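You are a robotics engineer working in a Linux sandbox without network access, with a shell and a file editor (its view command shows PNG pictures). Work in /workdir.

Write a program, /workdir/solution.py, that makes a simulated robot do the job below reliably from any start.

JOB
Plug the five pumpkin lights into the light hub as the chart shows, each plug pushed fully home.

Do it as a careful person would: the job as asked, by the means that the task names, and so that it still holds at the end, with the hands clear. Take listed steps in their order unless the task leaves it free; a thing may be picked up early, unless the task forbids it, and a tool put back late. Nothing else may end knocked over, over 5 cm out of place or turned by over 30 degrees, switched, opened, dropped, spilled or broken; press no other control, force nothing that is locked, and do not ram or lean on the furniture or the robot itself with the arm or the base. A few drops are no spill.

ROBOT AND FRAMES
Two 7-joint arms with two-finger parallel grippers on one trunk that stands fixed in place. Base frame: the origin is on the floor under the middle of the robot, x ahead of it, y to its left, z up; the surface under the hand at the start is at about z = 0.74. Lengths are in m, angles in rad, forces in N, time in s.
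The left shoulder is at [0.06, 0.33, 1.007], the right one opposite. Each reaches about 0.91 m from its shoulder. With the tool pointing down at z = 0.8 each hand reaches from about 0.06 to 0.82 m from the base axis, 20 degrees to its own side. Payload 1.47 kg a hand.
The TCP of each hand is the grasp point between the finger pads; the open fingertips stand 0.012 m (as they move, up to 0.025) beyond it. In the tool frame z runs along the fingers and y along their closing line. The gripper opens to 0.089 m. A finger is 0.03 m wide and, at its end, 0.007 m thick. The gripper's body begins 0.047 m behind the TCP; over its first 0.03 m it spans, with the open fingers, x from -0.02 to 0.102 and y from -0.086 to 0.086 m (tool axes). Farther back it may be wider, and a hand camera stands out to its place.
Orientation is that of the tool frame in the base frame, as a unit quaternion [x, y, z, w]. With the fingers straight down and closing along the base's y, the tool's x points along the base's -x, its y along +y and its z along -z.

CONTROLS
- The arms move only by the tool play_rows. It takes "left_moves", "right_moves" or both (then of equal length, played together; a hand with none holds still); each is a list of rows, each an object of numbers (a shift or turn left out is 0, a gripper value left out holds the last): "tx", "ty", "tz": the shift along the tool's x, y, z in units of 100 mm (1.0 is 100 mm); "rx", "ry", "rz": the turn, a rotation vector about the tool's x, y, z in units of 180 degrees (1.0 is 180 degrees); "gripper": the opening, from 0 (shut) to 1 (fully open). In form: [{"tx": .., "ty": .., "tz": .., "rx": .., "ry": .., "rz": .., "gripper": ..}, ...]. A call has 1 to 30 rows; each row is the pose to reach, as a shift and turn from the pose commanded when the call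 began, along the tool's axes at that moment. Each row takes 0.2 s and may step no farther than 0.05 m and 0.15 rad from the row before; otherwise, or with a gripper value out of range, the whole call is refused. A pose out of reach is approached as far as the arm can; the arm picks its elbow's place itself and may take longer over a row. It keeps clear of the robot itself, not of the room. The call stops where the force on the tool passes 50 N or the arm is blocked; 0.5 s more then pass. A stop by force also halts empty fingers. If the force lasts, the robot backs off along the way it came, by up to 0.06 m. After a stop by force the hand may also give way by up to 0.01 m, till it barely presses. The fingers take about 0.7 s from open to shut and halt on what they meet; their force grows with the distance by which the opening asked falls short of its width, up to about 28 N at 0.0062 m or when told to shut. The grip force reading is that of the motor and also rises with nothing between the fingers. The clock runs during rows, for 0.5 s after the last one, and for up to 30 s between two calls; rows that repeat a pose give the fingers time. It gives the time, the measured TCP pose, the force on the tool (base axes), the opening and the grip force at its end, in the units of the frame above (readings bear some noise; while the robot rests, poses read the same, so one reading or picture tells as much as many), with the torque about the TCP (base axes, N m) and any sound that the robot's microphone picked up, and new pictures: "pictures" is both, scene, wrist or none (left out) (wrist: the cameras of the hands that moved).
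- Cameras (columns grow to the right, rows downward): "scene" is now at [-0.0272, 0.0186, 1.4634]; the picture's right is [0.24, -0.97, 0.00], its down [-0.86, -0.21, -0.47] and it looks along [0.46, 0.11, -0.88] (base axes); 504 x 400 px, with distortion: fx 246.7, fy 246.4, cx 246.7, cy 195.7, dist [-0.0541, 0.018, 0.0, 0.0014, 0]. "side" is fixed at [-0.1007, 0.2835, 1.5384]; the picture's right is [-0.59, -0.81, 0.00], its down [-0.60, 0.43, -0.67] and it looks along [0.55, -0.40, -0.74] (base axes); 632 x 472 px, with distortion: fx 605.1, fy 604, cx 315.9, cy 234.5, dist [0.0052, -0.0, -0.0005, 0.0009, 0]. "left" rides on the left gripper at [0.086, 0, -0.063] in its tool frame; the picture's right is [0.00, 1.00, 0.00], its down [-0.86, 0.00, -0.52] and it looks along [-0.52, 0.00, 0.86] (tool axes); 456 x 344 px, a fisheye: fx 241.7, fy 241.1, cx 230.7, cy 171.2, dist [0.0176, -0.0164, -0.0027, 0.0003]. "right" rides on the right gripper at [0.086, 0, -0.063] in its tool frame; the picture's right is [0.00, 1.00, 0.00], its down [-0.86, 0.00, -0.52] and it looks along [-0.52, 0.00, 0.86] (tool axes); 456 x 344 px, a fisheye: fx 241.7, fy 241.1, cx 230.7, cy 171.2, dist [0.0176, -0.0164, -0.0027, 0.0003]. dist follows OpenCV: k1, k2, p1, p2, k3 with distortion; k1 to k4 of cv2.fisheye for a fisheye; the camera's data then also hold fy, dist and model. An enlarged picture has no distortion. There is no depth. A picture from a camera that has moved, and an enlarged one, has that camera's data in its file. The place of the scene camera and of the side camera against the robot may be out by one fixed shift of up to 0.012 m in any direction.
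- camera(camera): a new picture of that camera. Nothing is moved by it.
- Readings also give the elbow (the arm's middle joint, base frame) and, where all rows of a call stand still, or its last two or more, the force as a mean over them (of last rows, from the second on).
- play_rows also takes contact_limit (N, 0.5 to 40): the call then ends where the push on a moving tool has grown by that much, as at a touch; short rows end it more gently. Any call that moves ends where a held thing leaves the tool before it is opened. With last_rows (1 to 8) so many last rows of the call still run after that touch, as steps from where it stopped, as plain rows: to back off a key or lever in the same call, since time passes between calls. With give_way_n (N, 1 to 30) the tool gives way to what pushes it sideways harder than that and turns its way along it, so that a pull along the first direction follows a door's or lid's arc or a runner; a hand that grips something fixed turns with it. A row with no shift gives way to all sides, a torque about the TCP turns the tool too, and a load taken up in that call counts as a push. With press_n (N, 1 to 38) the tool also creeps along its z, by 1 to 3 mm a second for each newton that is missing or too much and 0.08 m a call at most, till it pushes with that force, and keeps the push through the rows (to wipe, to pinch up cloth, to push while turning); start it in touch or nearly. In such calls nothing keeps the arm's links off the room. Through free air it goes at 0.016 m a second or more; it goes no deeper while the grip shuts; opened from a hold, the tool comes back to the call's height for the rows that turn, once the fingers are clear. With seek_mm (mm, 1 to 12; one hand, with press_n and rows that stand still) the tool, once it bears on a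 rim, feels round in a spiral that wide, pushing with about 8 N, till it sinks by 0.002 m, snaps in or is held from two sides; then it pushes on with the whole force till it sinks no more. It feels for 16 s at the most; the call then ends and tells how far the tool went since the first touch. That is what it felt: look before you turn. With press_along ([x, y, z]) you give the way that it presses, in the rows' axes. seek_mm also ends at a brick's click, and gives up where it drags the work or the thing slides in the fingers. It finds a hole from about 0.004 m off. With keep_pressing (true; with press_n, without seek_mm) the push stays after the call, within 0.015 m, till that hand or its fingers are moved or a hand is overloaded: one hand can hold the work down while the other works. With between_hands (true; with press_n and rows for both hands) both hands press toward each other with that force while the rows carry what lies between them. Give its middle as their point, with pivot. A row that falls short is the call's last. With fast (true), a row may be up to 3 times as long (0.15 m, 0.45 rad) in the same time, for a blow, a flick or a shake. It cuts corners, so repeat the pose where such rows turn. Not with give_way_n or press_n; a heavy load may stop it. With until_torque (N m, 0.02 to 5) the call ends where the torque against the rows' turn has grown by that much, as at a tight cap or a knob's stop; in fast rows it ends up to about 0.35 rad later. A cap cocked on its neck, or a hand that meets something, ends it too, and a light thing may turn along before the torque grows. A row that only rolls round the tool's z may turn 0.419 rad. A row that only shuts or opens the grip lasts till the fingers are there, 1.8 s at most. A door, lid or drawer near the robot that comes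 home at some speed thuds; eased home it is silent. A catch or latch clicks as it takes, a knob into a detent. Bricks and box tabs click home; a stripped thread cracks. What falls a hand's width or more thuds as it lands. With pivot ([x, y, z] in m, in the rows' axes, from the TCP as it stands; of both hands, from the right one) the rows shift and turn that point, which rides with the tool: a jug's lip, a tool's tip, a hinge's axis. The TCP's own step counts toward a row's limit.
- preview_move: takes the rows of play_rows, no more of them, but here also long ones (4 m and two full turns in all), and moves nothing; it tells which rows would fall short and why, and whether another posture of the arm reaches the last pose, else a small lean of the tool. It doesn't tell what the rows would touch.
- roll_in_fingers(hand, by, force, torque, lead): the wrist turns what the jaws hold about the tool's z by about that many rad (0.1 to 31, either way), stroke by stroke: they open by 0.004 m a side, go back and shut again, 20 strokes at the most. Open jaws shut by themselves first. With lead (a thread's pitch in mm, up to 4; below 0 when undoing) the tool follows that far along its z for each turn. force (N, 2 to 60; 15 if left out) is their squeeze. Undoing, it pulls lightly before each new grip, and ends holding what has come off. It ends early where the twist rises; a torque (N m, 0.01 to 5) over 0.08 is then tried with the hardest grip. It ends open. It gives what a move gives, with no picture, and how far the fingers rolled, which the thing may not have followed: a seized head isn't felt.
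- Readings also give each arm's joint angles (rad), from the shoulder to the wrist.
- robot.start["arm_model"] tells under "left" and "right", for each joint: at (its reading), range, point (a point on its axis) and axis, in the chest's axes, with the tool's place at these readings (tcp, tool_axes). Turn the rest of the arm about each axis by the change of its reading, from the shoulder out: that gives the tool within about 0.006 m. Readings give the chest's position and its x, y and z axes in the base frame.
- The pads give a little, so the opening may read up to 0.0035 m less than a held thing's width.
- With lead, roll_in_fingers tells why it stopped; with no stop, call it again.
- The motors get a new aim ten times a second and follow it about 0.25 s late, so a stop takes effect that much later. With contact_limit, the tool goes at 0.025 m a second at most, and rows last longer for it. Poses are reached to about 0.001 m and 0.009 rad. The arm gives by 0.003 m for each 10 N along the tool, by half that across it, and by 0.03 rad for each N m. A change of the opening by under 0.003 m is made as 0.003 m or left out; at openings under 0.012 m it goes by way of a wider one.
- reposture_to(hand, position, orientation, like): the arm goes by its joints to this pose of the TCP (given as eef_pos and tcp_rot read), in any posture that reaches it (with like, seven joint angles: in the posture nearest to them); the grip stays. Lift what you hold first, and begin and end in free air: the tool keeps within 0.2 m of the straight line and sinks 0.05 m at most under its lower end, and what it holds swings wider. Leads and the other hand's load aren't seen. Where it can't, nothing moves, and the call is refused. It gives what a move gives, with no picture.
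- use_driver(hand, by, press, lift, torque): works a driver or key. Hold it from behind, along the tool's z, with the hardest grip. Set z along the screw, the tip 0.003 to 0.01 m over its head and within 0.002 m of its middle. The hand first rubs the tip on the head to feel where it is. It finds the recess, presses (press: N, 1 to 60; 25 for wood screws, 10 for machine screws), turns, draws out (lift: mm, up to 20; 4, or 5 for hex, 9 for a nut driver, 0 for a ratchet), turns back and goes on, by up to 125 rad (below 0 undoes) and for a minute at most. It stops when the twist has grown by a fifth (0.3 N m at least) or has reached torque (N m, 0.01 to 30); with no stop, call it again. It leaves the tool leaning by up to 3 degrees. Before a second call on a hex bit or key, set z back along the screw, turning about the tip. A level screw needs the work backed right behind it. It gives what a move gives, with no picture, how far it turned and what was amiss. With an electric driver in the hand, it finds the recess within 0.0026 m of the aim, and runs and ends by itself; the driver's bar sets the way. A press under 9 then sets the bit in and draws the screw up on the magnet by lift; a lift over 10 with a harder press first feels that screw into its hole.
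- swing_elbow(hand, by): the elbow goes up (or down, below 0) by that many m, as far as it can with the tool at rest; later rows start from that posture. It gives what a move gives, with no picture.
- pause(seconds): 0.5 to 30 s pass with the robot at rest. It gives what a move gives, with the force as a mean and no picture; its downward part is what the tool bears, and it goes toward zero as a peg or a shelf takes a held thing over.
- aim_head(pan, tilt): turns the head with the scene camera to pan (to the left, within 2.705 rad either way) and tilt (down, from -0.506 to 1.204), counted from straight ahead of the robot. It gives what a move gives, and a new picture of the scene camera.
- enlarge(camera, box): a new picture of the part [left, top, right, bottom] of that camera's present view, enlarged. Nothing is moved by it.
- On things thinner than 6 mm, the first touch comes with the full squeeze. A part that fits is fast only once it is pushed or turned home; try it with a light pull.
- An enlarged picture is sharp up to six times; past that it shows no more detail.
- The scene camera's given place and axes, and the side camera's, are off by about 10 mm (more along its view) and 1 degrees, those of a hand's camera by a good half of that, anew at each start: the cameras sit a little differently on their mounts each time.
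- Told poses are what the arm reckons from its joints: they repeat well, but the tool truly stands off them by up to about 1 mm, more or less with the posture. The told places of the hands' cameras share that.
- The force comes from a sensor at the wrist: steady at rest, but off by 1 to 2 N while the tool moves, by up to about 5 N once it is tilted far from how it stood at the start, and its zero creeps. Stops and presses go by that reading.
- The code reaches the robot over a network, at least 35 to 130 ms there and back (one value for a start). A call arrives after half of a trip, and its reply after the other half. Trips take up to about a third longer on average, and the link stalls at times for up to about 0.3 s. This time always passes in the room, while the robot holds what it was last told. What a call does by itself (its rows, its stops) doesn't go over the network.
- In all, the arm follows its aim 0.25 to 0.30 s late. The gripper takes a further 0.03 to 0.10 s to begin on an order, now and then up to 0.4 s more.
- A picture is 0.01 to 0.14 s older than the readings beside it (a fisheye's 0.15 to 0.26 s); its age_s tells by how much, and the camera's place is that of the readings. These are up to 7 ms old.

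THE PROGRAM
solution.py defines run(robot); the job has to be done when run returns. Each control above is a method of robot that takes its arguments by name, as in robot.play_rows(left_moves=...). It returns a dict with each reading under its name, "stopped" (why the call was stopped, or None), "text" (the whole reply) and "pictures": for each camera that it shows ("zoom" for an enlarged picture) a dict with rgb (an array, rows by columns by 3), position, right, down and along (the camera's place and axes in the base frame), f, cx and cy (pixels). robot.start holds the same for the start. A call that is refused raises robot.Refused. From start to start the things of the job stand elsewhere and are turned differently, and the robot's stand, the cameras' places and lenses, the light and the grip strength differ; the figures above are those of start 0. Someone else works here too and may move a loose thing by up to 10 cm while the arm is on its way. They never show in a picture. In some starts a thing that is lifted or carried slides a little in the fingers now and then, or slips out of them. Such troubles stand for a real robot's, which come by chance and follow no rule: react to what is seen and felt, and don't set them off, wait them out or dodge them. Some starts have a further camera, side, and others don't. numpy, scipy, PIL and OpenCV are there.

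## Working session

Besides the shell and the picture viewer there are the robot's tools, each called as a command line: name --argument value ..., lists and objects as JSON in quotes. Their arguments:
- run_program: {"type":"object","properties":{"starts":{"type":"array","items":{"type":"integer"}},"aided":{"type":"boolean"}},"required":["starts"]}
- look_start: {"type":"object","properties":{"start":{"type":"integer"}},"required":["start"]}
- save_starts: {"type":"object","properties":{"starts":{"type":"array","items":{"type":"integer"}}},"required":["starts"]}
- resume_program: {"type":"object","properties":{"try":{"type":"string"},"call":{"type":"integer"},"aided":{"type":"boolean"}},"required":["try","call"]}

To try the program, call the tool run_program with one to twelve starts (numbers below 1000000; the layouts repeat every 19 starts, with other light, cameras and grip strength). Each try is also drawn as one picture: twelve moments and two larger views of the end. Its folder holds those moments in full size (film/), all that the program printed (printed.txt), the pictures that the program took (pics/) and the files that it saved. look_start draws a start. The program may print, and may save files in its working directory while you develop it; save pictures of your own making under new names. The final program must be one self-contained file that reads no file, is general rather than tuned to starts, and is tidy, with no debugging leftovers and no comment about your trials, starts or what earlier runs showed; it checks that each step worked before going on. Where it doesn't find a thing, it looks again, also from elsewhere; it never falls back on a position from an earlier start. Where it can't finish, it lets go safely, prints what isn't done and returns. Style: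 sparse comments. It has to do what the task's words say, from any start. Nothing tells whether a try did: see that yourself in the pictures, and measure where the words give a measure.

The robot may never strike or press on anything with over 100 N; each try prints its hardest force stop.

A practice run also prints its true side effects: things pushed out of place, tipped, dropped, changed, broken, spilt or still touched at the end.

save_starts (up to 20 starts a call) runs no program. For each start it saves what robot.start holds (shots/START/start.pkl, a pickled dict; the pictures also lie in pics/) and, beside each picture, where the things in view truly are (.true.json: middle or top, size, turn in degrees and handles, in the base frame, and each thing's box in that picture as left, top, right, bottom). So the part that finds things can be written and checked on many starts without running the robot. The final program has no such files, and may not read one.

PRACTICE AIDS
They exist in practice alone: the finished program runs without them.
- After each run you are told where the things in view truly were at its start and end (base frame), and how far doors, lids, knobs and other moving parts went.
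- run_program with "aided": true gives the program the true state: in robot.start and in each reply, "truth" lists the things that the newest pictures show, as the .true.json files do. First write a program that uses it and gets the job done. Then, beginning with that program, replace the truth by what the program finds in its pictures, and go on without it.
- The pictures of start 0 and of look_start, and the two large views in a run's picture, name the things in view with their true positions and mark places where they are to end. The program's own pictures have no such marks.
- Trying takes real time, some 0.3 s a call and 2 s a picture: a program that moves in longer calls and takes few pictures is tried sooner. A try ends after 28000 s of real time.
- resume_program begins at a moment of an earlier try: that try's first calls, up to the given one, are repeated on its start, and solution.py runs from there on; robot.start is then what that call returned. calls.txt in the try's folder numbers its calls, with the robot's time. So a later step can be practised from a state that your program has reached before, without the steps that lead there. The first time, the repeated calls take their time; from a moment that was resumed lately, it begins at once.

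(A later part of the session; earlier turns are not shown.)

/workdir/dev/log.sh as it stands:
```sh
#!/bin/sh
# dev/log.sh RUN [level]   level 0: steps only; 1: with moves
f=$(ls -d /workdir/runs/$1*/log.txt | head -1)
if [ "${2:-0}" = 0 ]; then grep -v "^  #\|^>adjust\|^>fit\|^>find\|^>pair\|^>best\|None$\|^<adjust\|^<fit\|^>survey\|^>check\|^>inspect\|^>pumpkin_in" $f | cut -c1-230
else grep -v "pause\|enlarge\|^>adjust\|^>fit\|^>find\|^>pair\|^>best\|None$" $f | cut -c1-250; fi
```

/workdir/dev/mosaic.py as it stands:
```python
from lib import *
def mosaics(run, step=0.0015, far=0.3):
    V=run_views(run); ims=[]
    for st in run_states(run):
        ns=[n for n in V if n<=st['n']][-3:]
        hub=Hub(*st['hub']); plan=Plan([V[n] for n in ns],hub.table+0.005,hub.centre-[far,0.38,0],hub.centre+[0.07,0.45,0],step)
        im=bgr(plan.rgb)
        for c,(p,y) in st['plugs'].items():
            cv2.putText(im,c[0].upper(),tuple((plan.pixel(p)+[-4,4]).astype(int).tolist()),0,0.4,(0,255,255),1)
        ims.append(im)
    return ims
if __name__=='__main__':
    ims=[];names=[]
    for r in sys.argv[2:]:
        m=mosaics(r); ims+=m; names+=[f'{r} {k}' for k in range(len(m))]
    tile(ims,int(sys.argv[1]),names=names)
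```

```bash
cd /workdir; cat src/e_job.py; cat dev/debug_tail.py
```

```text
# ---------------------------------------------------------------- the job

TIP_GAP = 0.0045      # fingertips over the table in a grip: a lead fits under them
OPEN = 0.022
CARRY = 0.065
CLEAR = 0.125         # the TCP's height over the table at which it passes over everything
HOME = 0.002          # a plug that stands out less than this is home


class Job:
    def __init__(self, robot):
        self.robot = robot
        self.arms = [Arm(robot, 'left'), Arm(robot, 'right')]
        self.arm = self.hub = self.chart = self.clutter = self.held = None
        self.pumpkins, self.plugs, self.missing = {}, {}, set()
        self.gaps = {}
        self.relaid = dict.fromkeys(COLOURS, 0)

    def loose(self):
        return [colour for colour in COLOURS if colour not in self.gaps]

    def undone(self):
        return [colour for colour in COLOURS if self.gaps.get(colour, 1) > HOME]

    # ------------------------------------------------------------ looking

    def find_hub_and_chart(self):
        for pan, tilt in ((0.0, 0.92), (0.2, 0.85), (-0.2, 1.0)):
            whole = View(self.robot.aim_head(pan=pan, tilt=tilt)['pictures']['scene'])

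            def look(points):
                return View(self.robot.enlarge(camera='scene', box=whole.box(points))['pictures']['zoom'])

            views = []
            for y in (-0.13, 0.13, -0.39, 0.39):
                if self.hub is None:
                    views.append(look(cuboid((0.42, 0.82), (y - 0.15, y + 0.15), [TABLE + PORT_HEIGHT])))
                    self.hub = find_hub(views)
            for half in (0.34, 0.45) if self.hub else ():
                view = look(self.hub.area((0.1, 0.36), (-half, half), (0.0, 0.26)))
                self.chart = read_chart(view, np.linalg.norm(self.hub.point(0.2, 0, 0.1) - view.origin))
                if self.chart:
                    return
        raise Trouble('the chart could not be read' if self.hub else 'the hub was not found')

    def rise(self, inward=-0.19, left=0.0):
        hub, arm = self.hub, self.arm
        arm.go(arm.raised(hub.table + CLEAR))
        arm.go((hub.point(inward, left, 0.385), tool_down(hub.yaw)), opening=0.089)
        arm.straighten()

    def calibrate(self):
        """Place the hub and the hand's camera exactly, from several views of the ports."""
        arm, sightings = self.arm, []
        self.rise()
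        stands = ((-0.09, 0, 0.23, 0, 0.15), (-0.07, 0, 0.125, 0, 0.2), (-0.1, -0.07, 0.13, 0.45, 0.3),
                  (-0.13, 0, 0.115, 0, 0.5), (-0.1, 0.07, 0.13, -0.45, 0.3), (-0.17, 0, 0.2, 0, 0.45))
        for inward, left, height, yaw, lean in stands:
            arm.follow([(self.hub.point(inward, left, height), tool_down(self.hub.yaw + yaw, lean))], opening=0.089)
            pad = 0.012 if sightings else 0.04
            view = arm.look(self.hub.area((-pad, pad), (-0.09 - pad, 0, 0.09 + pad), [PORT_HEIGHT]))
            seen = self.hub if sightings else find_hub([view])
            if seen is None:
                continue
            ports, pixels = match_ports(view, seen, 0.014)
            if len(ports) >= 3:
                sightings.append((view.picture, ports, pixels))
                arm.mount, self.hub, miss = adjust(sightings, seen, 0.004)
        if len(sightings) < 4 or miss > 1.5:
            raise Trouble('the ports were not seen well enough')
        return sightings

    def touch_table(self):
        """The table's height as the fingertips find it, at the barest spot near the ports."""
        hub, arm = self.hub, self.arm
        spots = hub.area(np.arange(-0.14, -0.035, 0.01), np.arange(-0.12, 0.121, 0.01), [PLUG_SIDE])
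        spot = spots[np.argmax(np.minimum(self.clutter.room(spots), 0.035)
                               - 0.03 * np.linalg.norm(hub.local(spots) + [0.05, 0], axis=1))]
        lean = arm.lean(spot)
        arm.go(self.tip_pose(spot, hub.yaw, lean, 0.1), self.tip_pose(spot, hub.yaw, lean, 0.012), opening=0.015)
        if not arm.follow([self.tip_pose(spot, hub.yaw, lean, -0.008)], step=0.001, contact_limit=3):
            raise Trouble('the fingers did not meet the table')
        return (arm.position + arm.axes @ [0, 0, FINGER_TIP])[2] - FINGER_HALF * abs(arm.axes[2, 0])

    def survey(self):
        """Look over the table from above, and again from elsewhere while something does not show."""
        hub, arm = self.hub, self.arm
        for inward, left in ((-0.19, 0.0), (-0.13, 0.09), (-0.13, -0.09)):
            self.rise(inward, left)
            views = [arm.look(hub.area((-0.2, 0.03), (-0.17, 0.17)))]
            views += [arm.look(hub.area((-0.24, 0.15), (0.12 * side, 0.36 * side))) for side in (-1, 1)]
            self.pumpkins.update(find_pumpkins(views, hub))
            if len(self.pumpkins) == len(COLOURS):
                self.find_loose_plugs(views)
                if not self.missing:
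                    return
        if not self.plugs:
            raise Trouble('the pumpkins and their plugs were not all found')

    def find_loose_plugs(self, views):
        hub, loose = self.hub, self.loose()
        low, high = hub.centre - [0.38, 0.56, 0], hub.centre + [0.12, 0.56, 0]
        plan = Plan(views, hub.table + PLUG_SIDE, low, high)
        solids = [pumpkin_solid(centre, hub.table) for centre in self.pumpkins.values()]
        placed = [solid for colour, gap in self.gaps.items() for solid in self.home(colour, gap).solids()]
        hidden = plan.outline(solids + placed + [hub.solid()], 0.002) | (hub.local(plan.points)[..., 0] > 0.09)
        self.clutter = Clutter(plan, hidden)
        found = [plug for _, plug in find_plugs(plan, hidden)]

        self.missing = set(loose)
        for colour in self.missing & set(self.plugs):
            for plug in found:
                if apart(plug.centre, self.plugs[colour].centre) < 0.01:
                    self.plugs[colour] = plug
                    self.missing.remove(colour)
                    found.remove(plug)
                    break
        if not 0 < len(self.missing) <= len(found):
            return
        found = found[:len(self.missing)]
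        if len(found) == 1:
            self.plugs[self.missing.pop()] = found[0]
            return
        plan = Plan(views, hub.table + 0.003, low, high)
        pumpkins = {colour: self.pumpkins[colour] for colour in loose if colour in self.missing}
        leads = trace_leads(plan, plan.outline(solids + [plug.solids()[0] for plug in found], 0.001), found, pumpkins)
        ranked = pairings(leads, found, pumpkins, self.plugs)
        if ranked:
            self.plugs.update({colour: found[index] for colour, index in ranked[0][1].items()})
            self.missing.clear()

    def inspect_ports(self):
        """Measure how far each plug in the hub stands out; one that is not there counts as loose again."""
        hub, arm = self.hub, self.arm
        arm.go(arm.raised(hub.table + CLEAR))
        arm.go((hub.point(-0.05, 0.018, 0.16), tool_down(hub.yaw, 0.12)), opening=0.089)
        view = arm.look(hub.area((-0.045, 0.0), (-0.07, 0.018, 0.105), [PORT_HEIGHT]))
        for colour in list(self.gaps):
            fits = [fit_plug(view, lambda x: Plug(self.home(colour, gap + x[0]).centre + x[1] * hub.left, hub.yaw),
                             (0.004, 0.001)) for gap in (0.0, 0.006)]
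            plug, share = max(fits, key=lambda fit: fit[1])
            self.gaps[colour] = float((self.home(colour).centre - plug.centre) @ hub.inward)
            if share < 0.45 or self.gaps[colour] > PIN:
                del self.gaps[colour]

    # ------------------------------------------------------------ poses

    def home(self, colour, gap=0.0):
        """That colour's plug in its port, or this gap short of it."""
        return Plug(self.hub.ports[self.chart[colour]] - self.hub.inward * (PLUG_HALF + gap), self.hub.yaw)

    def tip_pose(self, point, yaw, lean, height):
        """The pose with the fingertips over this point, their lowest corner this high over the table."""
        axes = tool_down(yaw, lean)
        tips = at_height(point, self.hub.table + height + FINGER_HALF * abs(np.sin(lean)))
        return tips - FINGER_TIP * axes[:, 2], axes

    def holding_pose(self, plug):
        """The pose that puts the held plug there."""
        centre, lean = self.held
        axes = tool_down(plug.yaw, lean)
        return plug.centre - axes @ centre, axes

    def held_plug(self):
        centre, lean = self.held
        angles = Rotation.from_matrix(self.arm.axes @ tool_down(0, lean).T).as_euler('ZYX')
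        return Plug(self.arm.position + self.arm.axes @ centre, *angles)

    # ------------------------------------------------------------ handling

    def pick(self, colour, offset=0.0):
        """Grip that plug where it lies, this far along from the usual place."""
        arm, seen = self.arm, self.plugs[colour]
        lean = max(arm.lean(seen.centre), arm.lean(self.home(colour).centre))

        def over(plug, height):
            return self.tip_pose(plug.along(GRIP_AT + offset), plug.yaw, lean, height)

        arm.go(over(seen, 0.12), over(seen, 0.08), opening=OPEN)
        view = arm.look(seen.centre + cuboid((-0.035, 0.035), (-0.035, 0.035), [0]))
        plug, share = fit_plug(view, lambda x: Plug(seen.centre + x[:3], seen.yaw + x[3], x[4]),
                               (0.005, 0.005, 0.0004, 0.15, 0.01))
        if share < 0.4:
            raise Trouble(f'the {colour} plug is not where it lay')
        self.plugs[colour] = plug
        arm.follow([over(plug, TIP_GAP)], step=0.005, contact_limit=5)
        if arm.position[2] > over(plug, TIP_GAP + 0.004)[0][2]:
            raise Trouble(f'something is in the way of the {colour} plug')
        arm.grip(0)
        centre = (plug.centre - arm.position) @ arm.axes
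        if not (0.0125 < arm.width < 0.017 or offset and arm.width > 0.003):
            raise Trouble(f'the fingers did not close on the {colour} plug')
        self.held = (centre * [1, 0, 1], float(np.arcsin(arm.axes[:, 2] @ heading(plug.yaw))))

    def check_grip(self):
        """See how the plug sits in the fingers now, and go by that."""
        arm, before = self.arm, self.held_plug()
        view = arm.look(before.centre + cuboid((-0.035, 0.03), (-0.015, 0.015), (-0.008, 0.012)), margin=0.0012)
        fits = []
        for slide, drop, dip in itertools.product((0, -0.005, 0.005), (0, 0.004), (0, -0.2, 0.2)):
            start = before.along(slide) - drop * UP
            fits.append(fit_plug(view, lambda x: Plug(start + arm.axes @ x[:3], before.yaw, before.pitch + dip + x[3],
                                                      before.roll), (0.003, 0.001, 0.002, 0.06)))
            if fits[-1][1] > 0.9:
                break
        plug, share = max(fits, key=lambda fit: fit[1])
        centre, lean = (plug.centre - arm.position) @ arm.axes, self.held[1] + plug.pitch - before.pitch
        if share < 0.5 or arm.width < 0.0125:
            raise Trouble('the plug is not in the fingers as it should be')
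        self.held = (centre, lean)
        if centre[0] > GRIP_AT + NOSE - 0.0015 or not -0.1 < lean < 0.45:
            raise Trouble('the plug has slid too far in the fingers')

    def carry(self, goal, height):
        """Take the held plug up to that height, across, and down to the goal."""
        way = []
        for plug in (self.held_plug(), goal):
            back = min(0.0, -0.045 - self.hub.local(plug.centre)[0]) * self.hub.inward
            way.append(Plug(at_height(plug.centre + back, self.hub.table + height), plug.yaw))
        self.arm.go(*map(self.holding_pose, way + [goal]), step=0.015)

    def let_go(self):
        arm = self.arm
        self.held = None
        arm.grip(min(arm.width + 0.0055, 0.089))
        arm.follow([arm.shifted(0.03 * UP)], step=0.01)

    def relay(self, colour, spot, offset):
        """Shift a plug to the spot, low over the table, so that a lead above it stays behind."""
        self.relaid[colour] += 1
        self.pick(colour, offset)
        self.carry(Plug(spot.centre + 0.001 * UP, spot.yaw), PLUG_SIDE + 0.006)
        self.plugs[colour] = spot
        self.let_go()

    def held_gap(self):
        return -self.hub.local(self.held_plug().along(PLUG_HALF))[0]

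    def plug_in(self, colour):
        arm, inward = self.arm, self.hub.inward
        self.pick(colour)
        self.carry(self.home(colour, PIN + 0.008), CARRY)
        self.check_grip()
        arm.go(self.holding_pose(self.home(colour, PIN + 0.003)), step=0.003)
        arm.press(0.018 * inward, 9)
        if self.held_gap() > PIN - 0.003:
            arm.play([{}] * 15, press_n=9, press_along=(inward @ arm.axes).tolist(), seek_mm=4)
            if self.held_gap() > PIN - 0.003:
                raise Trouble(f'the {colour} plug did not find its port')
        arm.press(0.026 * inward, 28)
        self.gaps[colour] = PIN / 2
        self.let_go()
        self.inspect_ports()

    def push_home(self, colour):
        """Grip a plug that is part way in by its tail, so that the fingers bear on its back, and push hard."""
        arm, plug = self.arm, self.home(colour, self.gaps[colour])
        lean, tail = arm.lean(plug.centre), plug.along(-PLUG_HALF - FINGER_HALF - 0.003)
        arm.go(self.tip_pose(tail, plug.yaw, lean, 0.1), opening=0.016)
        arm.go(self.tip_pose(tail, plug.yaw, lean, PORT_HEIGHT - 0.007), step=0.005, contact_limit=6)
        arm.grip(0)
        arm.press(0.029 * self.hub.inward, 40)
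        self.let_go()
        self.inspect_ports()

    def shift_pumpkin(self, colour, spot):
        hub, arm, start = self.hub, self.arm, self.pumpkins[colour]
        axes = tool_down(hub.yaw, arm.lean(start))
        arm.go((at_height(start, hub.table + CLEAR), axes), opening=0.089)
        arm.go((at_height(start, hub.table + 0.04), axes), step=0.005, contact_limit=4)
        arm.grip(2 * PUMPKIN_RADIUS - 0.005)
        arm.go(arm.shifted(at_height(spot - start, 0.001)), step=0.005, contact_limit=8)
        arm.grip(0.089)
        arm.go(arm.raised(hub.table + CLEAR), step=0.02)

    def recover(self, colour):
        """After a step that went wrong: lay down what is held, and get clear."""
        if self.held and self.arm.width > 0.003:
            try:
                self.arm.go(self.arm.shifted(-0.008 * self.hub.inward), step=0.004)
                spot = self.plugs[colour]
                self.carry(Plug(spot.centre + 0.012 * UP, spot.yaw), CARRY)
                self.arm.follow([self.arm.shifted(-0.012 * UP)], step=0.003, contact_limit=3)
            except Trouble as trouble:
                print(trouble)
        self.let_go()

    # ------------------------------------------------------------ choosing

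    def pumpkin_in_the_way(self):
        """(colour, the nearest place where it would not be) of a pumpkin that blocks a port or a plug, or None."""
        hub = self.hub
        lines = [np.vstack([grip_line(self.home(colour, gap)) for gap in (0, PIN + 0.008)]) for colour in self.loose()]
        lines += [grip_line(self.plugs[colour]) for colour in self.loose() if colour not in self.missing]
        lines = np.vstack(lines)
        for colour, centre in self.pumpkins.items():
            if nearest(centre[:2], lines) < PUMPKIN_RADIUS + 0.015:
                others = [other[:2] for other in self.pumpkins.values() if other is not centre]
                for distance in np.arange(0.004, 0.13, 0.002):
                    for spot in (centre + distance * heading(way) for way in np.radians(np.arange(0, 360, 10))):
                        inward, left = hub.local(spot)
                        if (nearest(spot[:2], lines) > PUMPKIN_RADIUS + 0.019 and nearest(spot[:2], others) > 0.078
                                and np.hypot(min(inward, 0), max(abs(left) - HUB_HALF, 0)) > PUMPKIN_RADIUS + 0.008):
                            return colour, spot
        return None

    def best_spot(self, colour, leads):
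        """(cost, spot): where near by this plug would be clear of the other leads, now and later."""
        hub, plug = self.hub, self.plugs[colour]
        picture = self.clutter.without(plug)
        others = [self.plugs[other] for other in leads if other != colour]
        pumpkins = np.array([centre[:2] for centre in self.pumpkins.values()])
        inward, left = hub.local(plug.centre)
        best = (np.inf, None)
        for centre in hub.area(np.arange(-0.17, -0.04, 0.01), left + np.arange(-0.09, 0.091, 0.006), [PLUG_SIDE]):
            spot = Plug(centre, hub.yaw)
            way = np.linspace(plug.centre, centre, 8)[2:, :2]
            if (nearest(grip_line(spot), pumpkins) < PUMPKIN_RADIUS + 0.027
                    or nearest(way, pumpkins) < PUMPKIN_RADIUS + 0.023
                    or any(nearest(way, grip_line(other)) < 0.03 for other in others)
                    or apart(centre, self.pumpkins[colour]) > LEAD_LENGTH[colour] - 0.07):
                continue
            cost = (sum(threat(lead, spot) for other, lead in leads.items() if other != colour)
                    + sum(threat(relaid_lead(plug, spot), other) for other in others)
                    + 10 * self.clutter.at_grip(picture, spot) + 5 * apart(centre, plug.centre))
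            if cost < best[0]:
                best = (cost, spot)
        return best

    def next_step(self):
        """(colour, step): a plug that is free and whose lead will cover no other goes in; else one is shifted."""
        for colour in set(self.undone()) - set(self.loose()):
            return colour, lambda: self.push_home(colour)
        blocking = self.pumpkin_in_the_way()
        if blocking:
            return blocking[0], lambda: self.shift_pumpkin(*blocking)
        plugs = {colour: self.plugs[colour] for colour in self.loose() if colour not in self.missing}
        if not plugs:
            raise Trouble('no plug was found for: ' + ', '.join(self.missing))
        leads = {colour: future_lead(self.hub, self.chart[colour], plug, self.pumpkins[colour], LEAD_LENGTH[colour])
                 for colour, plug in plugs.items()}
        harm = {colour: {other: threat(leads[colour], plugs[other]) for other in plugs if other != colour}
                for colour in plugs}
        cover, offsets = {}, {}
        for colour, plug in plugs.items():
            picture = self.clutter.without(plug)
            shares = {offset: self.clutter.at_grip(picture, plug, offset) for offset in (0.0, 0.012, -0.012, -0.022)}
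            cover[colour] = min(shares[0.0] / 0.03, 1.0)
            offsets[colour] = min(shares, key=lambda offset: shares[offset] + 1.5 * abs(offset))
        cost = {colour: sum(harm[colour].values()) + cover[colour] for colour in plugs}
        first = min(cost, key=cost.get)
        best, step = cost[first], (first, lambda: self.plug_in(first))
        for colour in plugs if best > 0.25 else ():
            price, spot = self.best_spot(colour, leads)
            after = min(cost[other] - harm[other].get(colour, cover[colour]) for other in plugs)
            if self.relaid[colour] < 2 and spot and after + 0.5 * price < best:
                best = after + 0.5 * price
                step = (colour, functools.partial(self.relay, colour, spot, offsets[colour]))
        return step

    def do(self):
        park(self.arms)
        self.find_hub_and_chart()
        ports = self.hub.ports[list(self.chart.values())]
        self.arm = min(self.arms, key=lambda arm: max(apart(arm.shoulder, port) for port in ports))
        sightings = self.calibrate()
        self.survey()
        felt = Hub(at_height(self.hub.centre, self.touch_table() + PORT_HEIGHT), self.hub.yaw)
        self.arm.mount, self.hub, _ = adjust(sightings, felt, 0.00005)
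        self.arm.go(self.arm.raised(self.hub.table + CLEAR))
        for _ in range(14):
            colour, step = self.next_step()
            try:
                step()
            except (Trouble, self.robot.Refused) as trouble:
                print(trouble)
                self.recover(colour)
            if not self.undone():
                return
            self.survey()

    def finish(self):
        if self.arm:
            if self.held:
                self.let_go()
            park([self.arm])


def run(robot):
    job = Job(robot)
    try:
        job.do()
    except (Trouble, robot.Refused) as trouble:
        print(trouble)
    job.finish()
    print('Not plugged in: ' + ', '.join(job.undone()) if job.undone() else 'All five plugs are home.')


# ---- development only
import pickle as _pk, time as _time
_LOG = open('log.txt', 'w')
_T = {}
def _log(*a):
    print(*a, file=_LOG, flush=True)
def _mm(v): return np.round(np.array(v, float) * 1000, 1).tolist()
def _pl(p): return f'{_mm(p.centre)} {np.degrees([p.yaw, p.pitch, p.roll]).round(1).tolist()}'
class _Robot:
    def __init__(s, r): s._r = r; s.n = 0; s.start = r.start; s.Refused = r.Refused
    def __getattr__(s, name):
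        f = getattr(s._r, name)
        def g(**k):
            s.n += 1
            rep = f(**k)
            for t in rep.get('truth', []): _T[t['name']] = t
            if name == 'play_rows':
                h = 'left' if 'left_moves' in k else 'right'
                o = {a: (np.round(b, 2).tolist() if a == 'press_along' else b) for a, b in k.items() if 'moves' not in a}
                extra = [l for l in rep['text'].split('\n') if 'heard' in l or 'since the first' in l or 'short' in l]
                e = Rotation.from_matrix(Rotation.from_quat(rep[h + '_tcp_rot']).as_matrix() @ np.diag([-1., 1, -1])).as_euler('ZYX', degrees=True)
                _log(f"  #{s.n} t{rep['time_s']} {h[0]} n{len(k[h+'_moves'])} {o or ''} {_mm(rep[h+'_eef_pos'])} {e.round(1).tolist()} F{rep[h+'_ft_force']} w{rep[h+'_width']} g{rep[h+'_grip_force']} j{np.round(rep[h+'_joint angles'],1)[[0,1,2,6]].tolist()}", *[x for x in extra if 'heard' in x], (rep['stopped'] or '')[:90].replace('the force on the tool changed by as much as was asked','TOUCH').replace('stopped in ','').split(';')[0], *[x[:150] for x in extra if 'heard' not in x])
            else:
                _log(f'  #{s.n} {name} {str(k)[:60]}')
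            return rep
        return g
_SAVED = []
def _wrap(owner, name, show=None):
    f = owner[name] if isinstance(owner, dict) else getattr(owner, name)
    def g(*a, **k):
        _log(f'>{name}', *[x for x in a if isinstance(x, (str, float, int))])
        t = _time.process_time()
        try: r = f(*a, **k)
        except Exception as e:
            _log(f'!{name}', repr(e)); raise
        if show: _log(f'<{name}', f'{_time.process_time()-t:.1f}s', show(r, *a))
        return r
    if isinstance(owner, dict): owner[name] = g
    else: setattr(owner, name, g)
def _state(r, j, *a):
    s = '\n'.join(f"    {c} {_pl(p)} true {_T.get(c+' pumpkin plug', {}).get('centre')} {_T.get(c+' pumpkin plug', {}).get('yaw')}" for c, p in j.plugs.items() if c not in j.gaps)
    _pk.dump(dict(hub=(j.hub.centre, j.hub.yaw), mount=j.arm.mount, chart=j.chart, pumpkins=j.pumpkins, gaps=dict(j.gaps), missing=set(j.missing), plugs={c: (p.centre, p.yaw) for c, p in j.plugs.items()}, truth=dict(_T), n=j.robot.n), open(f'state{j.robot.n:03d}.pkl', 'wb'))
    return '\n' + s + '\n    ' + ' '.join(f"{c[0]}{_mm(p[:2])}{_mm(p[:2]-np.array(_T[c+' pumpkin light']['centre'][:2])) if c+' pumpkin light' in _T else ''}" for c, p in j.pumpkins.items())
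_look = Arm.look
def _look2(s, *a, **k):
    v = _look(s, *a, **k)
    _pk.dump(dict(picture={q: w for q, w in v.picture.items() if q != 'rgb'}, mount=s.mount, screens=v.screens, position=s.position, axes=s.axes, width=s.width, truth=dict(_T)), open(f'view{s.robot.n:03d}.pkl', 'wb'))
    return v
Arm.look = _look2
_G = globals()
_wrap(_G, 'adjust', lambda r, *a: f'n{[len(x[1]) for x in a[0]]} {_mm(r[0][:3])} {np.degrees(r[0][3:]).round(2).tolist()} hub {_mm(r[1].centre)} {np.degrees(r[1].yaw):.2f} miss {r[2]:.2f}')
_wrap(_G, 'fit_plug', lambda r, v, make, sp, *a: f'{_pl(r[0])} from {_pl(make(np.zeros(len(sp))))} share {r[1]:.2f}')
_wrap(_G, 'find_plugs', lambda r, *a: [round(s, 2) for s, _ in r])
_wrap(_G, 'pairings', lambda r, *a: [round(s) for s, _ in r[:3]])
for _n in dir(Job):
    if _n in ('survey',): _wrap(Job, _n, _state)
    elif _n == 'inspect_ports': _wrap(Job, _n, lambda r, j: {c: (round(g*1000,1), _T.get(c+' pumpkin plug', {}).get('centre')) for c, g in j.gaps.items()})
    elif _n == 'best_spot': _wrap(Job, _n, lambda r, j, *a: (round(r[0],2), r[1] and _mm(j.hub.local(r[1].centre))))
    elif _n == 'check_grip': _wrap(Job, _n, lambda r, j: (_mm(j.held[0]), round(np.degrees(j.held[1]),1)))
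    elif _n == 'pick': _wrap(Job, _n, lambda r, j, *a: (_mm(j.held[0]), round(np.degrees(j.held[1]),1)))
    elif not _n.startswith('_') and 'pose' not in _n and _n not in ('home', 'held_plug', 'do', 'calibrate', 'loose', 'undone', 'next_step', 'carry', 'let_go', 'rise', 'held_gap', 'find_loose_plugs') and callable(getattr(Job, _n)): _wrap(Job, _n, lambda r, *a: r)
_run = run
def run(robot):
    _run(_Robot(robot))
```

```bash
cd /workdir; dev/log.sh 012_start5 0 | head -120; python3 dev/mosaic.py 2 012_start5
```

```text
<find_plugs 0.5s [0.88, 0.88, 0.87, 0.86, 0.85]
<pairings 0.0s [104, 208, 214]
<survey 1.2s 
    orange [570.6, -18.4, 747.8] [0.0, 0.0, 0.0] true [0.57, -0.018, 0.747] -88.0
    white [553.6, 32.6, 747.8] [-4.0, 0.0, 0.0] true [0.553, 0.033, 0.747] -97.0
    green [565.6, 68.6, 747.8] [0.0, 0.0, 0.0] true [0.565, 0.069, 0.747] -92.0
    blue [554.6, -123.4, 747.8] [0.0, 0.0, 0.0] true [0.554, -0.123, 0.747] -89.0
    yellow [573.6, -67.4, 747.8] [-4.0, 0.0, 0.0] true [0.573, -0.067, 0.747] -93.0
    o[634.6, 362.6][0.6, -0.4] w[657.6, 268.6][3.6, 2.6] g[645.6, 175.6][3.6, 1.6] b[635.7, -229.6][5.7, -3.6] y[634.6, -316.4][-0.4, -1.4]
>touch_table
<touch_table 0.0s 0.7404999999999999
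>plug_in white
>pick white
<pick 0.0s ([-4.0, 0.0, 22.5], np.float64(-0.1))
<check_grip 0.0s ([-3.9, -0.6, 22.6], np.float64(-0.5))
<inspect_ports 0.0s {'white': (-0.2, [0.601, 0.034, 0.778])}
<find_plugs 0.4s [0.88, 0.86, 0.85, 0.85]
<survey 0.9s 
    orange [570.6, -18.4, 747.8] [4.0, 0.0, 0.0] true [0.57, -0.018, 0.747] -88.0
    green [565.6, 68.6, 747.8] [0.0, 0.0, 0.0] true [0.565, 0.069, 0.747] -92.0
    blue [554.6, -123.4, 747.8] [0.0, 0.0, 0.0] true [0.554, -0.123, 0.747] -89.0
    yellow [573.6, -67.4, 747.8] [-4.0, 0.0, 0.0] true [0.573, -0.067, 0.747] -93.0
    o[634.6, 362.6][0.6, -0.4] w[657.6, 268.6][3.6, 2.6] g[644.6, 174.6][2.6, 0.6] b[635.3, -229.6][5.3, -3.6] y[634.6, -316.4][-0.4, -1.4]
<best_spot 0.2s (0.65, [-160.0, 62.0])
<best_spot 0.2s (0.18, [-50.0, 125.0])
<best_spot 0.2s (0.0, [-60.0, -103.0])
<best_spot 0.1s (0.66, [-160.0, -77.0])
>relay green 0.0
>pick green 0.0
<pick 0.0s ([-4.3, 0.0, 22.4], np.float64(0.2))
<find_plugs 0.4s [0.88, 0.87, 0.85, 0.83]
<survey 0.8s 
    orange [570.6, -18.4, 747.8] [4.0, 0.0, 0.0] true [0.57, -0.018, 0.747] -88.0
    green [565.6, 103.6, 747.8] [12.0, 0.0, 0.0] true [0.565, 0.105, 0.747] -77.0
    blue [554.6, -123.4, 747.8] [0.0, 0.0, 0.0] true [0.554, -0.123, 0.747] -89.0
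    yellow [573.6, -67.4, 747.8] [-4.0, 0.0, 0.0] true [0.573, -0.067, 0.747] -93.0
    o[634.6, 362.6][0.6, -0.4] w[657.6, 268.6][3.6, 2.6] g[644.6, 174.6][2.6, 0.6] b[635.4, -229.0][5.4, -3.0] y[634.6, -316.4][-0.4, -1.4]
>plug_in yellow
>pick yellow
<pick 0.0s ([-4.9, 0.0, 21.5], np.float64(-0.1))
<check_grip 0.0s ([-4.7, -0.6, 21.4], np.float64(-0.4))
<inspect_ports 0.1s {'white': (-0.4, [0.601, 0.034, 0.778]), 'yellow': (-0.4, [0.601, 0.07, 0.778])}
<find_plugs 0.3s [0.88, 0.85, 0.83]
<survey 0.8s 
    orange [570.6, -18.4, 747.8] [4.0, 0.0, 0.0] true [0.57, -0.018, 0.747] -88.0
    green [565.6, 103.6, 747.8] [12.0, 0.0, 0.0] true [0.565, 0.105, 0.747] -77.0
    blue [554.6, -123.4, 747.8] [0.0, 0.0, 0.0] true [0.554, -0.123, 0.747] -89.0
    o[634.0, 362.3][-0.0, -0.7] w[658.0, 268.3][4.0, 2.3] g[644.6, 174.6][2.6, 0.6] b[634.9, -229.4][4.9, -3.4] y[634.6, -316.4][-0.4, -1.4]
>plug_in orange
>pick orange
<pick 0.0s ([-3.4, 0.0, 22.0], np.float64(0.0))
<check_grip 0.0s ([-3.3, -0.5, 22.1], np.float64(0.1))
<inspect_ports 0.1s {'white': (-0.4, [0.601, 0.034, 0.778]), 'yellow': (-0.4, [0.601, 0.07, 0.778]), 'orange': (-0.5, [0.601, -0.074, 0.778])}
<find_plugs 0.3s [0.86, 0.82]
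<survey 0.7s 
    green [565.6, 103.6, 747.8] [16.0, 0.0, 0.0] true [0.565, 0.105, 0.747] -77.0
    blue [554.6, -123.4, 747.8] [0.0, 0.0, 0.0] true [0.554, -0.123, 0.747] -89.0
    o[634.0, 362.3][-0.0, -0.7] w[658.0, 268.3][4.0, 2.3] g[644.6, 174.6][2.6, 0.6] b[635.2, -229.8][5.2, -3.8] y[634.6, -316.4][-0.4, -1.4]
>plug_in green
>pick green
<pick 0.0s ([-4.4, -0.0, 22.5], np.float64(0.2))
<check_grip 0.0s ([-4.6, -0.6, 22.6], np.float64(0.0))
<inspect_ports 0.1s {'white': (-0.3, [0.601, 0.034, 0.778]), 'yellow': (-0.5, [0.601, 0.07, 0.778]), 'orange': (-0.5, [0.601, -0.074, 0.778]), 'green': (-0.4, [0.601, -0.038, 0.778])}
<find_plugs 0.2s [0.85]
<survey 0.6s 
    blue [553.6, -122.4, 747.8] [0.0, 0.0, 0.0] true [0.554, -0.123, 0.747] -89.0
    o[634.6, 362.6][0.6, -0.4] w[657.6, 269.6][3.6, 3.6] g[643.6, 175.6][1.6, 1.6] b[634.9, -228.9][4.9, -2.9] y[634.6, -316.4][-0.4, -1.4]
>plug_in blue
>pick blue
<pick 0.0s ([-4.0, -0.0, 22.3], np.float64(0.2))
<check_grip 0.0s ([-4.5, -0.5, 22.2], np.float64(-0.2))
<inspect_ports 0.2s {'white': (-0.1, [0.601, 0.034, 0.778]), 'yellow': (-0.2, [0.601, 0.07, 0.778]), 'orange': (-0.3, [0.601, -0.074, 0.778]), 'green': (-0.3, [0.601, -0.038, 0.778]), 'blue': (-0.4, [0.601, -0.002, 0.778])}
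>finish
```

View /workdir/dev/v.png

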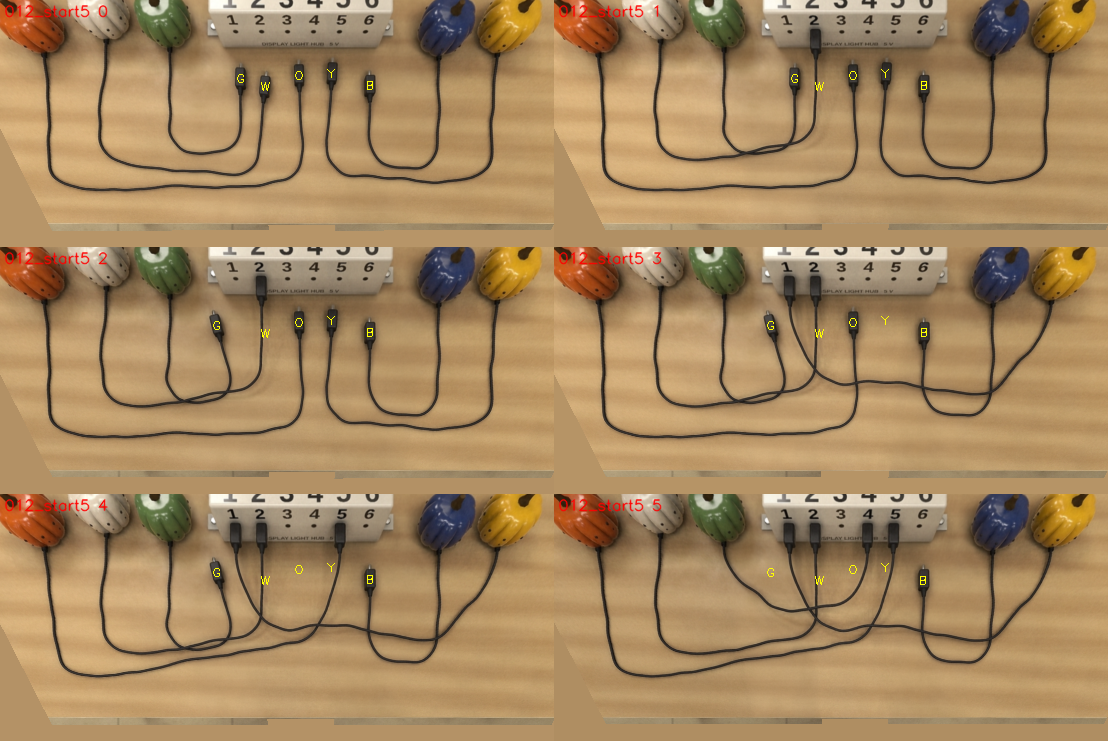

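run_program --starts '[0,1,2,3,4,6,7,8,9]' --aided true

```text
start 0: the program ran to its end; ended at 247 s after 172 calls; force stops 0; side effects: none; picture: runs/013_start0/film.png
truly, at the start (base frame, m): orange pumpkin lead middle [0.341, 0.234, 0.742]; orange pumpkin plug middle [0.455, 0.026, 0.747], turned -90.0 degrees; white pumpkin lead middle [0.356, 0.221, 0.742]; white pumpkin plug middle [0.435, 0.078, 0.747], turned -94.0 degrees; green pumpkin lead middle [0.364, 0.181, 0.743]; green pumpkin plug middle [0.425, 0.118, 0.747], turned -89.0 degrees; blue pumpkin lead middle [0.382, -0.14, 0.743]; blue pumpkin plug middle [0.444, -0.076, 0.747], turned -88.0 degrees; yellow pumpkin lead middle [0.297, -0.154, 0.741]; yellow pumpkin plug middle [0.398, -0.018, 0.747], turned -91.0 degrees; green pumpkin light middle [0.497, 0.226, 0.776], turned -89.0 degrees; blue pumpkin light middle [0.523, -0.177, 0.776], turned -88.0 degrees; white pumpkin light middle [0.528, 0.315, 0.776], turned -94.0 degrees; yellow pumpkin light middle [0.469, -0.264, 0.776], turned -91.0 degrees; orange pumpkin light middle [0.532, 0.405, 0.776], turned -90.0 degrees
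truly, at the end (base frame, m): orange pumpkin lead middle [0.366, 0.206, 0.746]; orange pumpkin plug middle [0.501, -0.024, 0.778], turned -90.0 degrees; white pumpkin lead middle [0.384, 0.203, 0.747]; white pumpkin plug middle [0.501, 0.084, 0.778], turned -90.0 degrees; green pumpkin lead middle [0.415, 0.112, 0.755]; green pumpkin plug middle [0.501, 0.012, 0.778], turned -90.0 degrees; blue pumpkin lead middle [0.424, -0.061, 0.753]; blue pumpkin plug middle [0.501, 0.048, 0.778], turned -90.0 degrees; yellow pumpkin lead middle [0.373, -0.066, 0.748]; yellow pumpkin plug middle [0.501, 0.12, 0.778], turned -90.0 degrees; orange pumpkin light middle [0.532, 0.405, 0.776], turned -90.0 degrees; white pumpkin light middle [0.528, 0.315, 0.776], turned -94.0 degrees; yellow pumpkin light middle [0.469, -0.264, 0.776], turned -91.0 degrees
All five plugs are home.

start 1: the program ran to its end; ended at 324 s after 221 calls; force stops 0; side effects: none; picture: runs/013_start1/film.png
truly, at the start (base frame, m): orange pumpkin lead middle [0.484, 0.139, 0.743]; orange pumpkin plug middle [0.592, -0.071, 0.747], turned -93.0 degrees; white pumpkin lead middle [0.483, 0.096, 0.745]; white pumpkin plug middle [0.582, -0.032, 0.747], turned -86.0 degrees; green pumpkin lead middle [0.476, 0.06, 0.744]; green pumpkin plug middle [0.542, 0.002, 0.747], turned -84.0 degrees; blue pumpkin lead middle [0.477, -0.235, 0.745]; blue pumpkin plug middle [0.513, -0.154, 0.748], turned -71.0 degrees; yellow pumpkin lead middle [0.49, -0.233, 0.742]; yellow pumpkin plug middle [0.609, -0.114, 0.747], turned -99.0 degrees; green pumpkin light middle [0.605, 0.116, 0.776], turned -84.0 degrees; white pumpkin light middle [0.64, 0.216, 0.776], turned -86.0 degrees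; blue pumpkin light middle [0.626, -0.228, 0.776], turned -72.0 degrees; orange pumpkin light middle [0.682, 0.305, 0.776], turned -92.0 degrees; yellow pumpkin light middle [0.643, -0.368, 0.776], turned -99.0 degrees
truly, at the end (base frame, m): orange pumpkin lead middle [0.522, 0.097, 0.747]; orange pumpkin plug middle [0.651, -0.124, 0.778], turned -90.0 degrees; white pumpkin lead middle [0.526, 0.077, 0.749]; white pumpkin plug middle [0.651, -0.016, 0.778], turned -90.0 degrees; green pumpkin lead middle [0.543, 0.002, 0.754]; green pumpkin plug middle [0.65, -0.088, 0.778], turned -90.0 degrees; blue pumpkin lead middle [0.545, -0.139, 0.755]; blue pumpkin plug middle [0.651, -0.052, 0.778], turned -90.0 degrees; yellow pumpkin lead middle [0.534, -0.171, 0.749]; yellow pumpkin plug middle [0.651, 0.02, 0.778], turned -89.0 degrees
All five plugs are home.

start 2: the program ran to its end; ended at 321 s after 220 calls; force stops 0; side effects: none; picture: runs/013_start2/film.png
truly, at the start (base frame, m): orange pumpkin lead middle [0.375, 0.125, 0.742]; orange pumpkin plug middle [0.503, -0.074, 0.747], turned -87.0 degrees; white pumpkin lead middle [0.408, 0.099, 0.742]; white pumpkin plug middle [0.504, -0.034, 0.747], turned -88.0 degrees; green pumpkin lead middle [0.352, 0.087, 0.745]; green pumpkin plug middle [0.407, 0.017, 0.748], turned -96.0 degrees; blue pumpkin lead middle [0.353, -0.197, 0.744]; blue pumpkin plug middle [0.425, -0.144, 0.748], turned -97.0 degrees; yellow pumpkin lead middle [0.407, -0.256, 0.742]; yellow pumpkin plug middle [0.506, -0.12, 0.747], turned -90.0 degrees; blue pumpkin light middle [0.487, -0.254, 0.776], turned -97.0 degrees; green pumpkin light middle [0.49, 0.117, 0.776], turned -94.0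 degrees; yellow pumpkin light middle [0.58, -0.365, 0.776], turned -90.0 degrees; white pumpkin light middle [0.568, 0.212, 0.776], turned -88.0 degrees; plug chart middle [0.753, -0.132, 0.873], turned -97.0 degrees; orange pumpkin light middle [0.554, 0.309, 0.776], turned -87.0 degrees
truly, at the end (base frame, m): orange pumpkin lead middle [0.402, 0.109, 0.745]; orange pumpkin plug middle [0.551, -0.124, 0.778], turned -90.0 degrees; white pumpkin lead middle [0.428, 0.104, 0.747]; white pumpkin plug middle [0.551, -0.016, 0.777], turned -90.0 degrees; green pumpkin lead middle [0.44, 0.002, 0.755]; green pumpkin plug middle [0.551, -0.088, 0.778], turned -90.0 degrees; blue pumpkin lead middle [0.431, -0.133, 0.753]; blue pumpkin plug middle [0.551, -0.052, 0.778], turned -90.0 degrees; yellow pumpkin lead middle [0.451, -0.177, 0.749]; yellow pumpkin plug middle [0.551, 0.02, 0.778], turned -90.0 degrees; yellow pumpkin light middle [0.58, -0.365, 0.776], turned -90.0 degrees; blue pumpkin light middle [0.487, -0.254, 0.776], turned -97.0 degrees
All five plugs are home.

start 3: the program ran to its end; ended at 251 s after 174 calls; force stops 0; side effects: none; picture: runs/013_start3/film.png
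truly, at the start (base frame, m): orange pumpkin lead middle [0.467, 0.27, 0.742]; orange pumpkin plug middle [0.606, 0.074, 0.747], turned -84.0 degrees; white pumpkin lead middle [0.488, 0.263, 0.743]; white pumpkin plug middle [0.575, 0.125, 0.747], turned -91.0 degrees; green pumpkin lead middle [0.484, 0.254, 0.744]; green pumpkin plug middle [0.52, 0.172, 0.748], turned -112.0 degrees; blue pumpkin lead middle [0.543, -0.09, 0.743]; blue pumpkin plug middle [0.599, -0.02, 0.747], turned -82.0 degrees; yellow pumpkin lead middle [0.47, -0.091, 0.742]; yellow pumpkin plug middle [0.584, 0.033, 0.747], turned -97.0 degrees; yellow pumpkin light middle [0.628, -0.22, 0.776], turned -97.0 degrees; blue pumpkin light middle [0.687, -0.113, 0.776], turned -82.0 degrees; plug chart middle [0.851, -0.011, 0.873], turned -89.0 degrees; green pumpkin light middle [0.624, 0.251, 0.776], turned -108.0 degrees
truly, at the end (base frame, m): orange pumpkin lead middle [0.496, 0.25, 0.746]; orange pumpkin plug middle [0.651, 0.026, 0.778], turned -90.0 degrees; white pumpkin lead middle [0.529, 0.245, 0.748]; white pumpkin plug middle [0.651, 0.134, 0.778], turned -90.0 degrees; green pumpkin lead middle [0.553, 0.157, 0.753]; green pumpkin plug middle [0.65, 0.062, 0.779], turned -90.0 degrees; blue pumpkin lead middle [0.579, -0.009, 0.754]; blue pumpkin plug middle [0.651, 0.098, 0.778], turned -90.0 degrees; yellow pumpkin lead middle [0.527, -0.015, 0.748]; yellow pumpkin plug middle [0.651, 0.17, 0.778], turned -90.0 degrees
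All five plugs are home.

start 4: the program ran to its end; ended at 282 s after 190 calls; force stops 0; side effects: none; picture: runs/013_start4/film.png
truly, at the start (base frame, m): orange pumpkin lead middle [0.451, 0.211, 0.742]; orange pumpkin plug middle [0.594, 0.023, 0.747], turned -82.0 degrees; white pumpkin lead middle [0.54, 0.219, 0.742]; white pumpkin plug middle [0.619, 0.076, 0.747], turned -94.0 degrees; green pumpkin lead middle [0.546, 0.182, 0.743]; green pumpkin plug middle [0.606, 0.118, 0.747], turned -90.0 degrees; blue pumpkin lead middle [0.523, -0.152, 0.743]; blue pumpkin plug middle [0.58, -0.082, 0.747], turned -83.0 degrees; yellow pumpkin lead middle [0.506, -0.17, 0.742]; yellow pumpkin plug middle [0.596, -0.027, 0.747], turned -86.0 degrees; orange pumpkin light middle [0.615, 0.409, 0.776], turned -82.0 degrees; green pumpkin light middle [0.68, 0.225, 0.776], turned -90.0 degrees; blue pumpkin light middle [0.666, -0.176, 0.776], turned -83.0 degrees; white pumpkin light middle [0.712, 0.313, 0.776], turned -94.0 degrees; yellow pumpkin light middle [0.685, -0.267, 0.776], turned -86.0 degrees
truly, at the end (base frame, m): orange pumpkin lead middle [0.483, 0.197, 0.746]; orange pumpkin plug middle [0.651, -0.024, 0.778], turned -90.0 degrees; white pumpkin lead middle [0.552, 0.211, 0.747]; white pumpkin plug middle [0.651, 0.084, 0.778], turned -90.0 degrees; green pumpkin lead middle [0.58, 0.117, 0.758]; green pumpkin plug middle [0.649, 0.012, 0.779], turned -91.0 degrees; blue pumpkin lead middle [0.572, -0.062, 0.754]; blue pumpkin plug middle [0.651, 0.048, 0.778], turned -90.0 degrees; yellow pumpkin lead middle [0.556, -0.07, 0.749]; yellow pumpkin plug middle [0.651, 0.12, 0.778], turned -89.0 degrees
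All five plugs are home.

start 6: the program ran to its end; ended at 390 s after 253 calls; force stops 0; side effects: none; picture: runs/013_start6/film.png
truly, at the start (base frame, m): orange pumpkin lead middle [0.42, 0.146, 0.742]; orange pumpkin plug middle [0.527, -0.065, 0.747], turned -92.0 degrees; white pumpkin lead middle [0.431, 0.114, 0.742]; white pumpkin plug middle [0.52, -0.023, 0.747], turned -90.0 degrees; green pumpkin lead middle [0.476, 0.084, 0.743]; green pumpkin plug middle [0.534, 0.018, 0.747], turned -92.0 degrees; blue pumpkin lead middle [0.428, -0.266, 0.745]; blue pumpkin plug middle [0.457, -0.18, 0.748], turned -61.0 degrees; yellow pumpkin lead middle [0.464, -0.255, 0.742]; yellow pumpkin plug middle [0.553, -0.111, 0.747], turned -86.0 degrees; white pumpkin light middle [0.596, 0.219, 0.776], turned -90.0 degrees; green pumpkin light middle [0.611, 0.123, 0.776], turned -92.0 degrees; blue pumpkin light middle [0.57, -0.238, 0.776], turned -63.0 degrees; orange pumpkin light middle [0.616, 0.311, 0.776], turned -92.0 degrees; yellow pumpkin light middle [0.645, -0.35, 0.776], turned -86.0 degrees
truly, at the end (base frame, m): orange pumpkin lead middle [0.46, 0.111, 0.746]; orange pumpkin plug middle [0.601, -0.124, 0.778], turned -90.0 degrees; white pumpkin lead middle [0.47, 0.101, 0.748]; white pumpkin plug middle [0.601, -0.016, 0.778], turned -90.0 degrees; green pumpkin lead middle [0.522, 0.012, 0.752]; green pumpkin plug middle [0.601, -0.088, 0.778], turned -91.0 degrees; blue pumpkin lead middle [0.492, -0.151, 0.751]; blue pumpkin plug middle [0.593, -0.057, 0.775], turned -78.0 degrees; yellow pumpkin lead middle [0.504, -0.177, 0.751]; yellow pumpkin plug middle [0.6, 0.02, 0.779], turned -90.0 degrees
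no plug was found for: blue
Not plugged in: blue

start 7: the program ran to its end; ended at 60 s after 52 calls; force stops 0; side effects: none; picture: runs/013_start7/film.png
truly, at the start (base frame, m): orange pumpkin lead middle [0.486, 0.098, 0.731]; orange pumpkin plug middle [0.586, -0.115, 0.747], turned -94.0 degrees; white pumpkin lead middle [0.57, 0.045, 0.742]; white pumpkin plug middle [0.672, -0.084, 0.747], turned -88.0 degrees; green pumpkin lead middle [0.586, 0.019, 0.743]; green pumpkin plug middle [0.659, -0.034, 0.747], turned -81.0 degrees; blue pumpkin lead middle [0.539, -0.305, 0.743]; blue pumpkin plug middle [0.561, -0.218, 0.747], turned -58.0 degrees; yellow pumpkin lead middle [0.589, -0.354, 0.743]; yellow pumpkin plug middle [0.664, -0.189, 0.747], turned -79.0 degrees; blue pumpkin light middle [0.68, -0.266, 0.776], turned -58.0 degrees; green pumpkin light middle [0.71, 0.073, 0.776], turned -89.0 degrees
truly, at the end (base frame, m): orange pumpkin lead middle [0.486, 0.098, 0.731]; orange pumpkin plug middle [0.586, -0.115, 0.747], turned -94.0 degrees; white pumpkin lead middle [0.57, 0.045, 0.742]; white pumpkin plug middle [0.672, -0.084, 0.747], turned -88.0 degrees; green pumpkin lead middle [0.586, 0.019, 0.743]; green pumpkin plug middle [0.659, -0.034, 0.747], turned -81.0 degrees; blue pumpkin lead middle [0.539, -0.305, 0.743]; blue pumpkin plug middle [0.561, -0.218, 0.747], turned -58.0 degrees; yellow pumpkin lead middle [0.589, -0.354, 0.743]; yellow pumpkin plug middle [0.664, -0.189, 0.747], turned -79.0 degrees
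the pumpkins and their plugs were not all found
Not plugged in: orange, white, green, blue, yellow

start 8: the program ran to its end; ended at 251 s after 172 calls; force stops 0; side effects: none; picture: runs/013_start8/film.png
truly, at the start (base frame, m): orange pumpkin lead middle [0.442, 0.185, 0.742]; orange pumpkin plug middle [0.555, -0.023, 0.747], turned -91.0 degrees; white pumpkin lead middle [0.514, 0.154, 0.742]; white pumpkin plug middle [0.608, 0.02, 0.747], turned -88.0 degrees; green pumpkin lead middle [0.484, 0.193, 0.744]; green pumpkin plug middle [0.505, 0.104, 0.748], turned -124.0 degrees; blue pumpkin lead middle [0.486, -0.162, 0.744]; blue pumpkin plug middle [0.562, -0.107, 0.747], turned -94.0 degrees; yellow pumpkin lead middle [0.49, -0.209, 0.743]; yellow pumpkin plug middle [0.585, -0.07, 0.747], turned -86.0 degrees; blue pumpkin light middle [0.618, -0.217, 0.776], turned -96.0 degrees; yellow pumpkin light middle [0.666, -0.313, 0.776], turned -89.0 degrees; green pumpkin light middle [0.62, 0.163, 0.776], turned -118.0 degrees
truly, at the end (base frame, m): orange pumpkin lead middle [0.492, 0.152, 0.746]; orange pumpkin plug middle [0.651, -0.074, 0.778], turned -90.0 degrees; white pumpkin lead middle [0.531, 0.157, 0.747]; white pumpkin plug middle [0.651, 0.034, 0.778], turned -90.0 degrees; green pumpkin lead middle [0.559, 0.066, 0.756]; green pumpkin plug middle [0.651, -0.038, 0.778], turned -90.0 degrees; blue pumpkin lead middle [0.545, -0.094, 0.753]; blue pumpkin plug middle [0.651, -0.002, 0.779], turned -90.0 degrees; yellow pumpkin lead middle [0.547, -0.125, 0.75]; yellow pumpkin plug middle [0.651, 0.07, 0.778], turned -90.0 degrees
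All five plugs are home.

start 9: the program ran to its end; ended at 307 s after 203 calls; force stops 0; side effects: none; picture: runs/013_start9/film.png
truly, at the start (base frame, m): orange pumpkin lead middle [0.307, 0.227, 0.742]; orange pumpkin plug middle [0.429, 0.025, 0.747], turned -89.0 degrees; white pumpkin lead middle [0.36, 0.2, 0.742]; white pumpkin plug middle [0.456, 0.066, 0.747], turned -87.0 degrees; green pumpkin lead middle [0.32, 0.119, 0.744]; green pumpkin plug middle [0.366, 0.044, 0.747], turned -101.0 degrees; blue pumpkin lead middle [0.348, -0.161, 0.743]; blue pumpkin plug middle [0.396, -0.082, 0.747], turned -72.0 degrees; yellow pumpkin lead middle [0.338, -0.152, 0.742]; yellow pumpkin plug middle [0.447, -0.022, 0.747], turned -91.0 degrees; blue pumpkin light middle [0.492, -0.165, 0.776], turned -76.0 degrees; yellow pumpkin light middle [0.505, -0.271, 0.776], turned -94.0 degrees; white pumpkin light middle [0.52, 0.312, 0.776], turned -87.0 degrees; orange pumpkin light middle [0.493, 0.406, 0.776], turned -88.0 degrees; green pumpkin light middle [0.46, 0.134, 0.776], turned -101.0 degrees; plug chart middle [0.708, 0.015, 0.873], turned -93.0 degrees
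truly, at the end (base frame, m): orange pumpkin lead middle [0.348, 0.204, 0.746]; orange pumpkin plug middle [0.5, -0.024, 0.779], turned -90.0 degrees; white pumpkin lead middle [0.379, 0.203, 0.747]; white pumpkin plug middle [0.501, 0.084, 0.778], turned -90.0 degrees; green pumpkin lead middle [0.388, 0.084, 0.753]; green pumpkin plug middle [0.5, 0.012, 0.778], turned -90.0 degrees; blue pumpkin lead middle [0.409, -0.055, 0.755]; blue pumpkin plug middle [0.501, 0.048, 0.778], turned -90.0 degrees; yellow pumpkin lead middle [0.394, -0.078, 0.752]; yellow pumpkin plug middle [0.5, 0.12, 0.778], turned -90.0 degrees; orange pumpkin light middle [0.493, 0.406, 0.776], turned -88.0 degrees; white pumpkin light middle [0.52, 0.312, 0.776], turned -87.0 degrees; yellow pumpkin light middle [0.505, -0.271, 0.776], turned -94.0 degrees
All five plugs are home.
```

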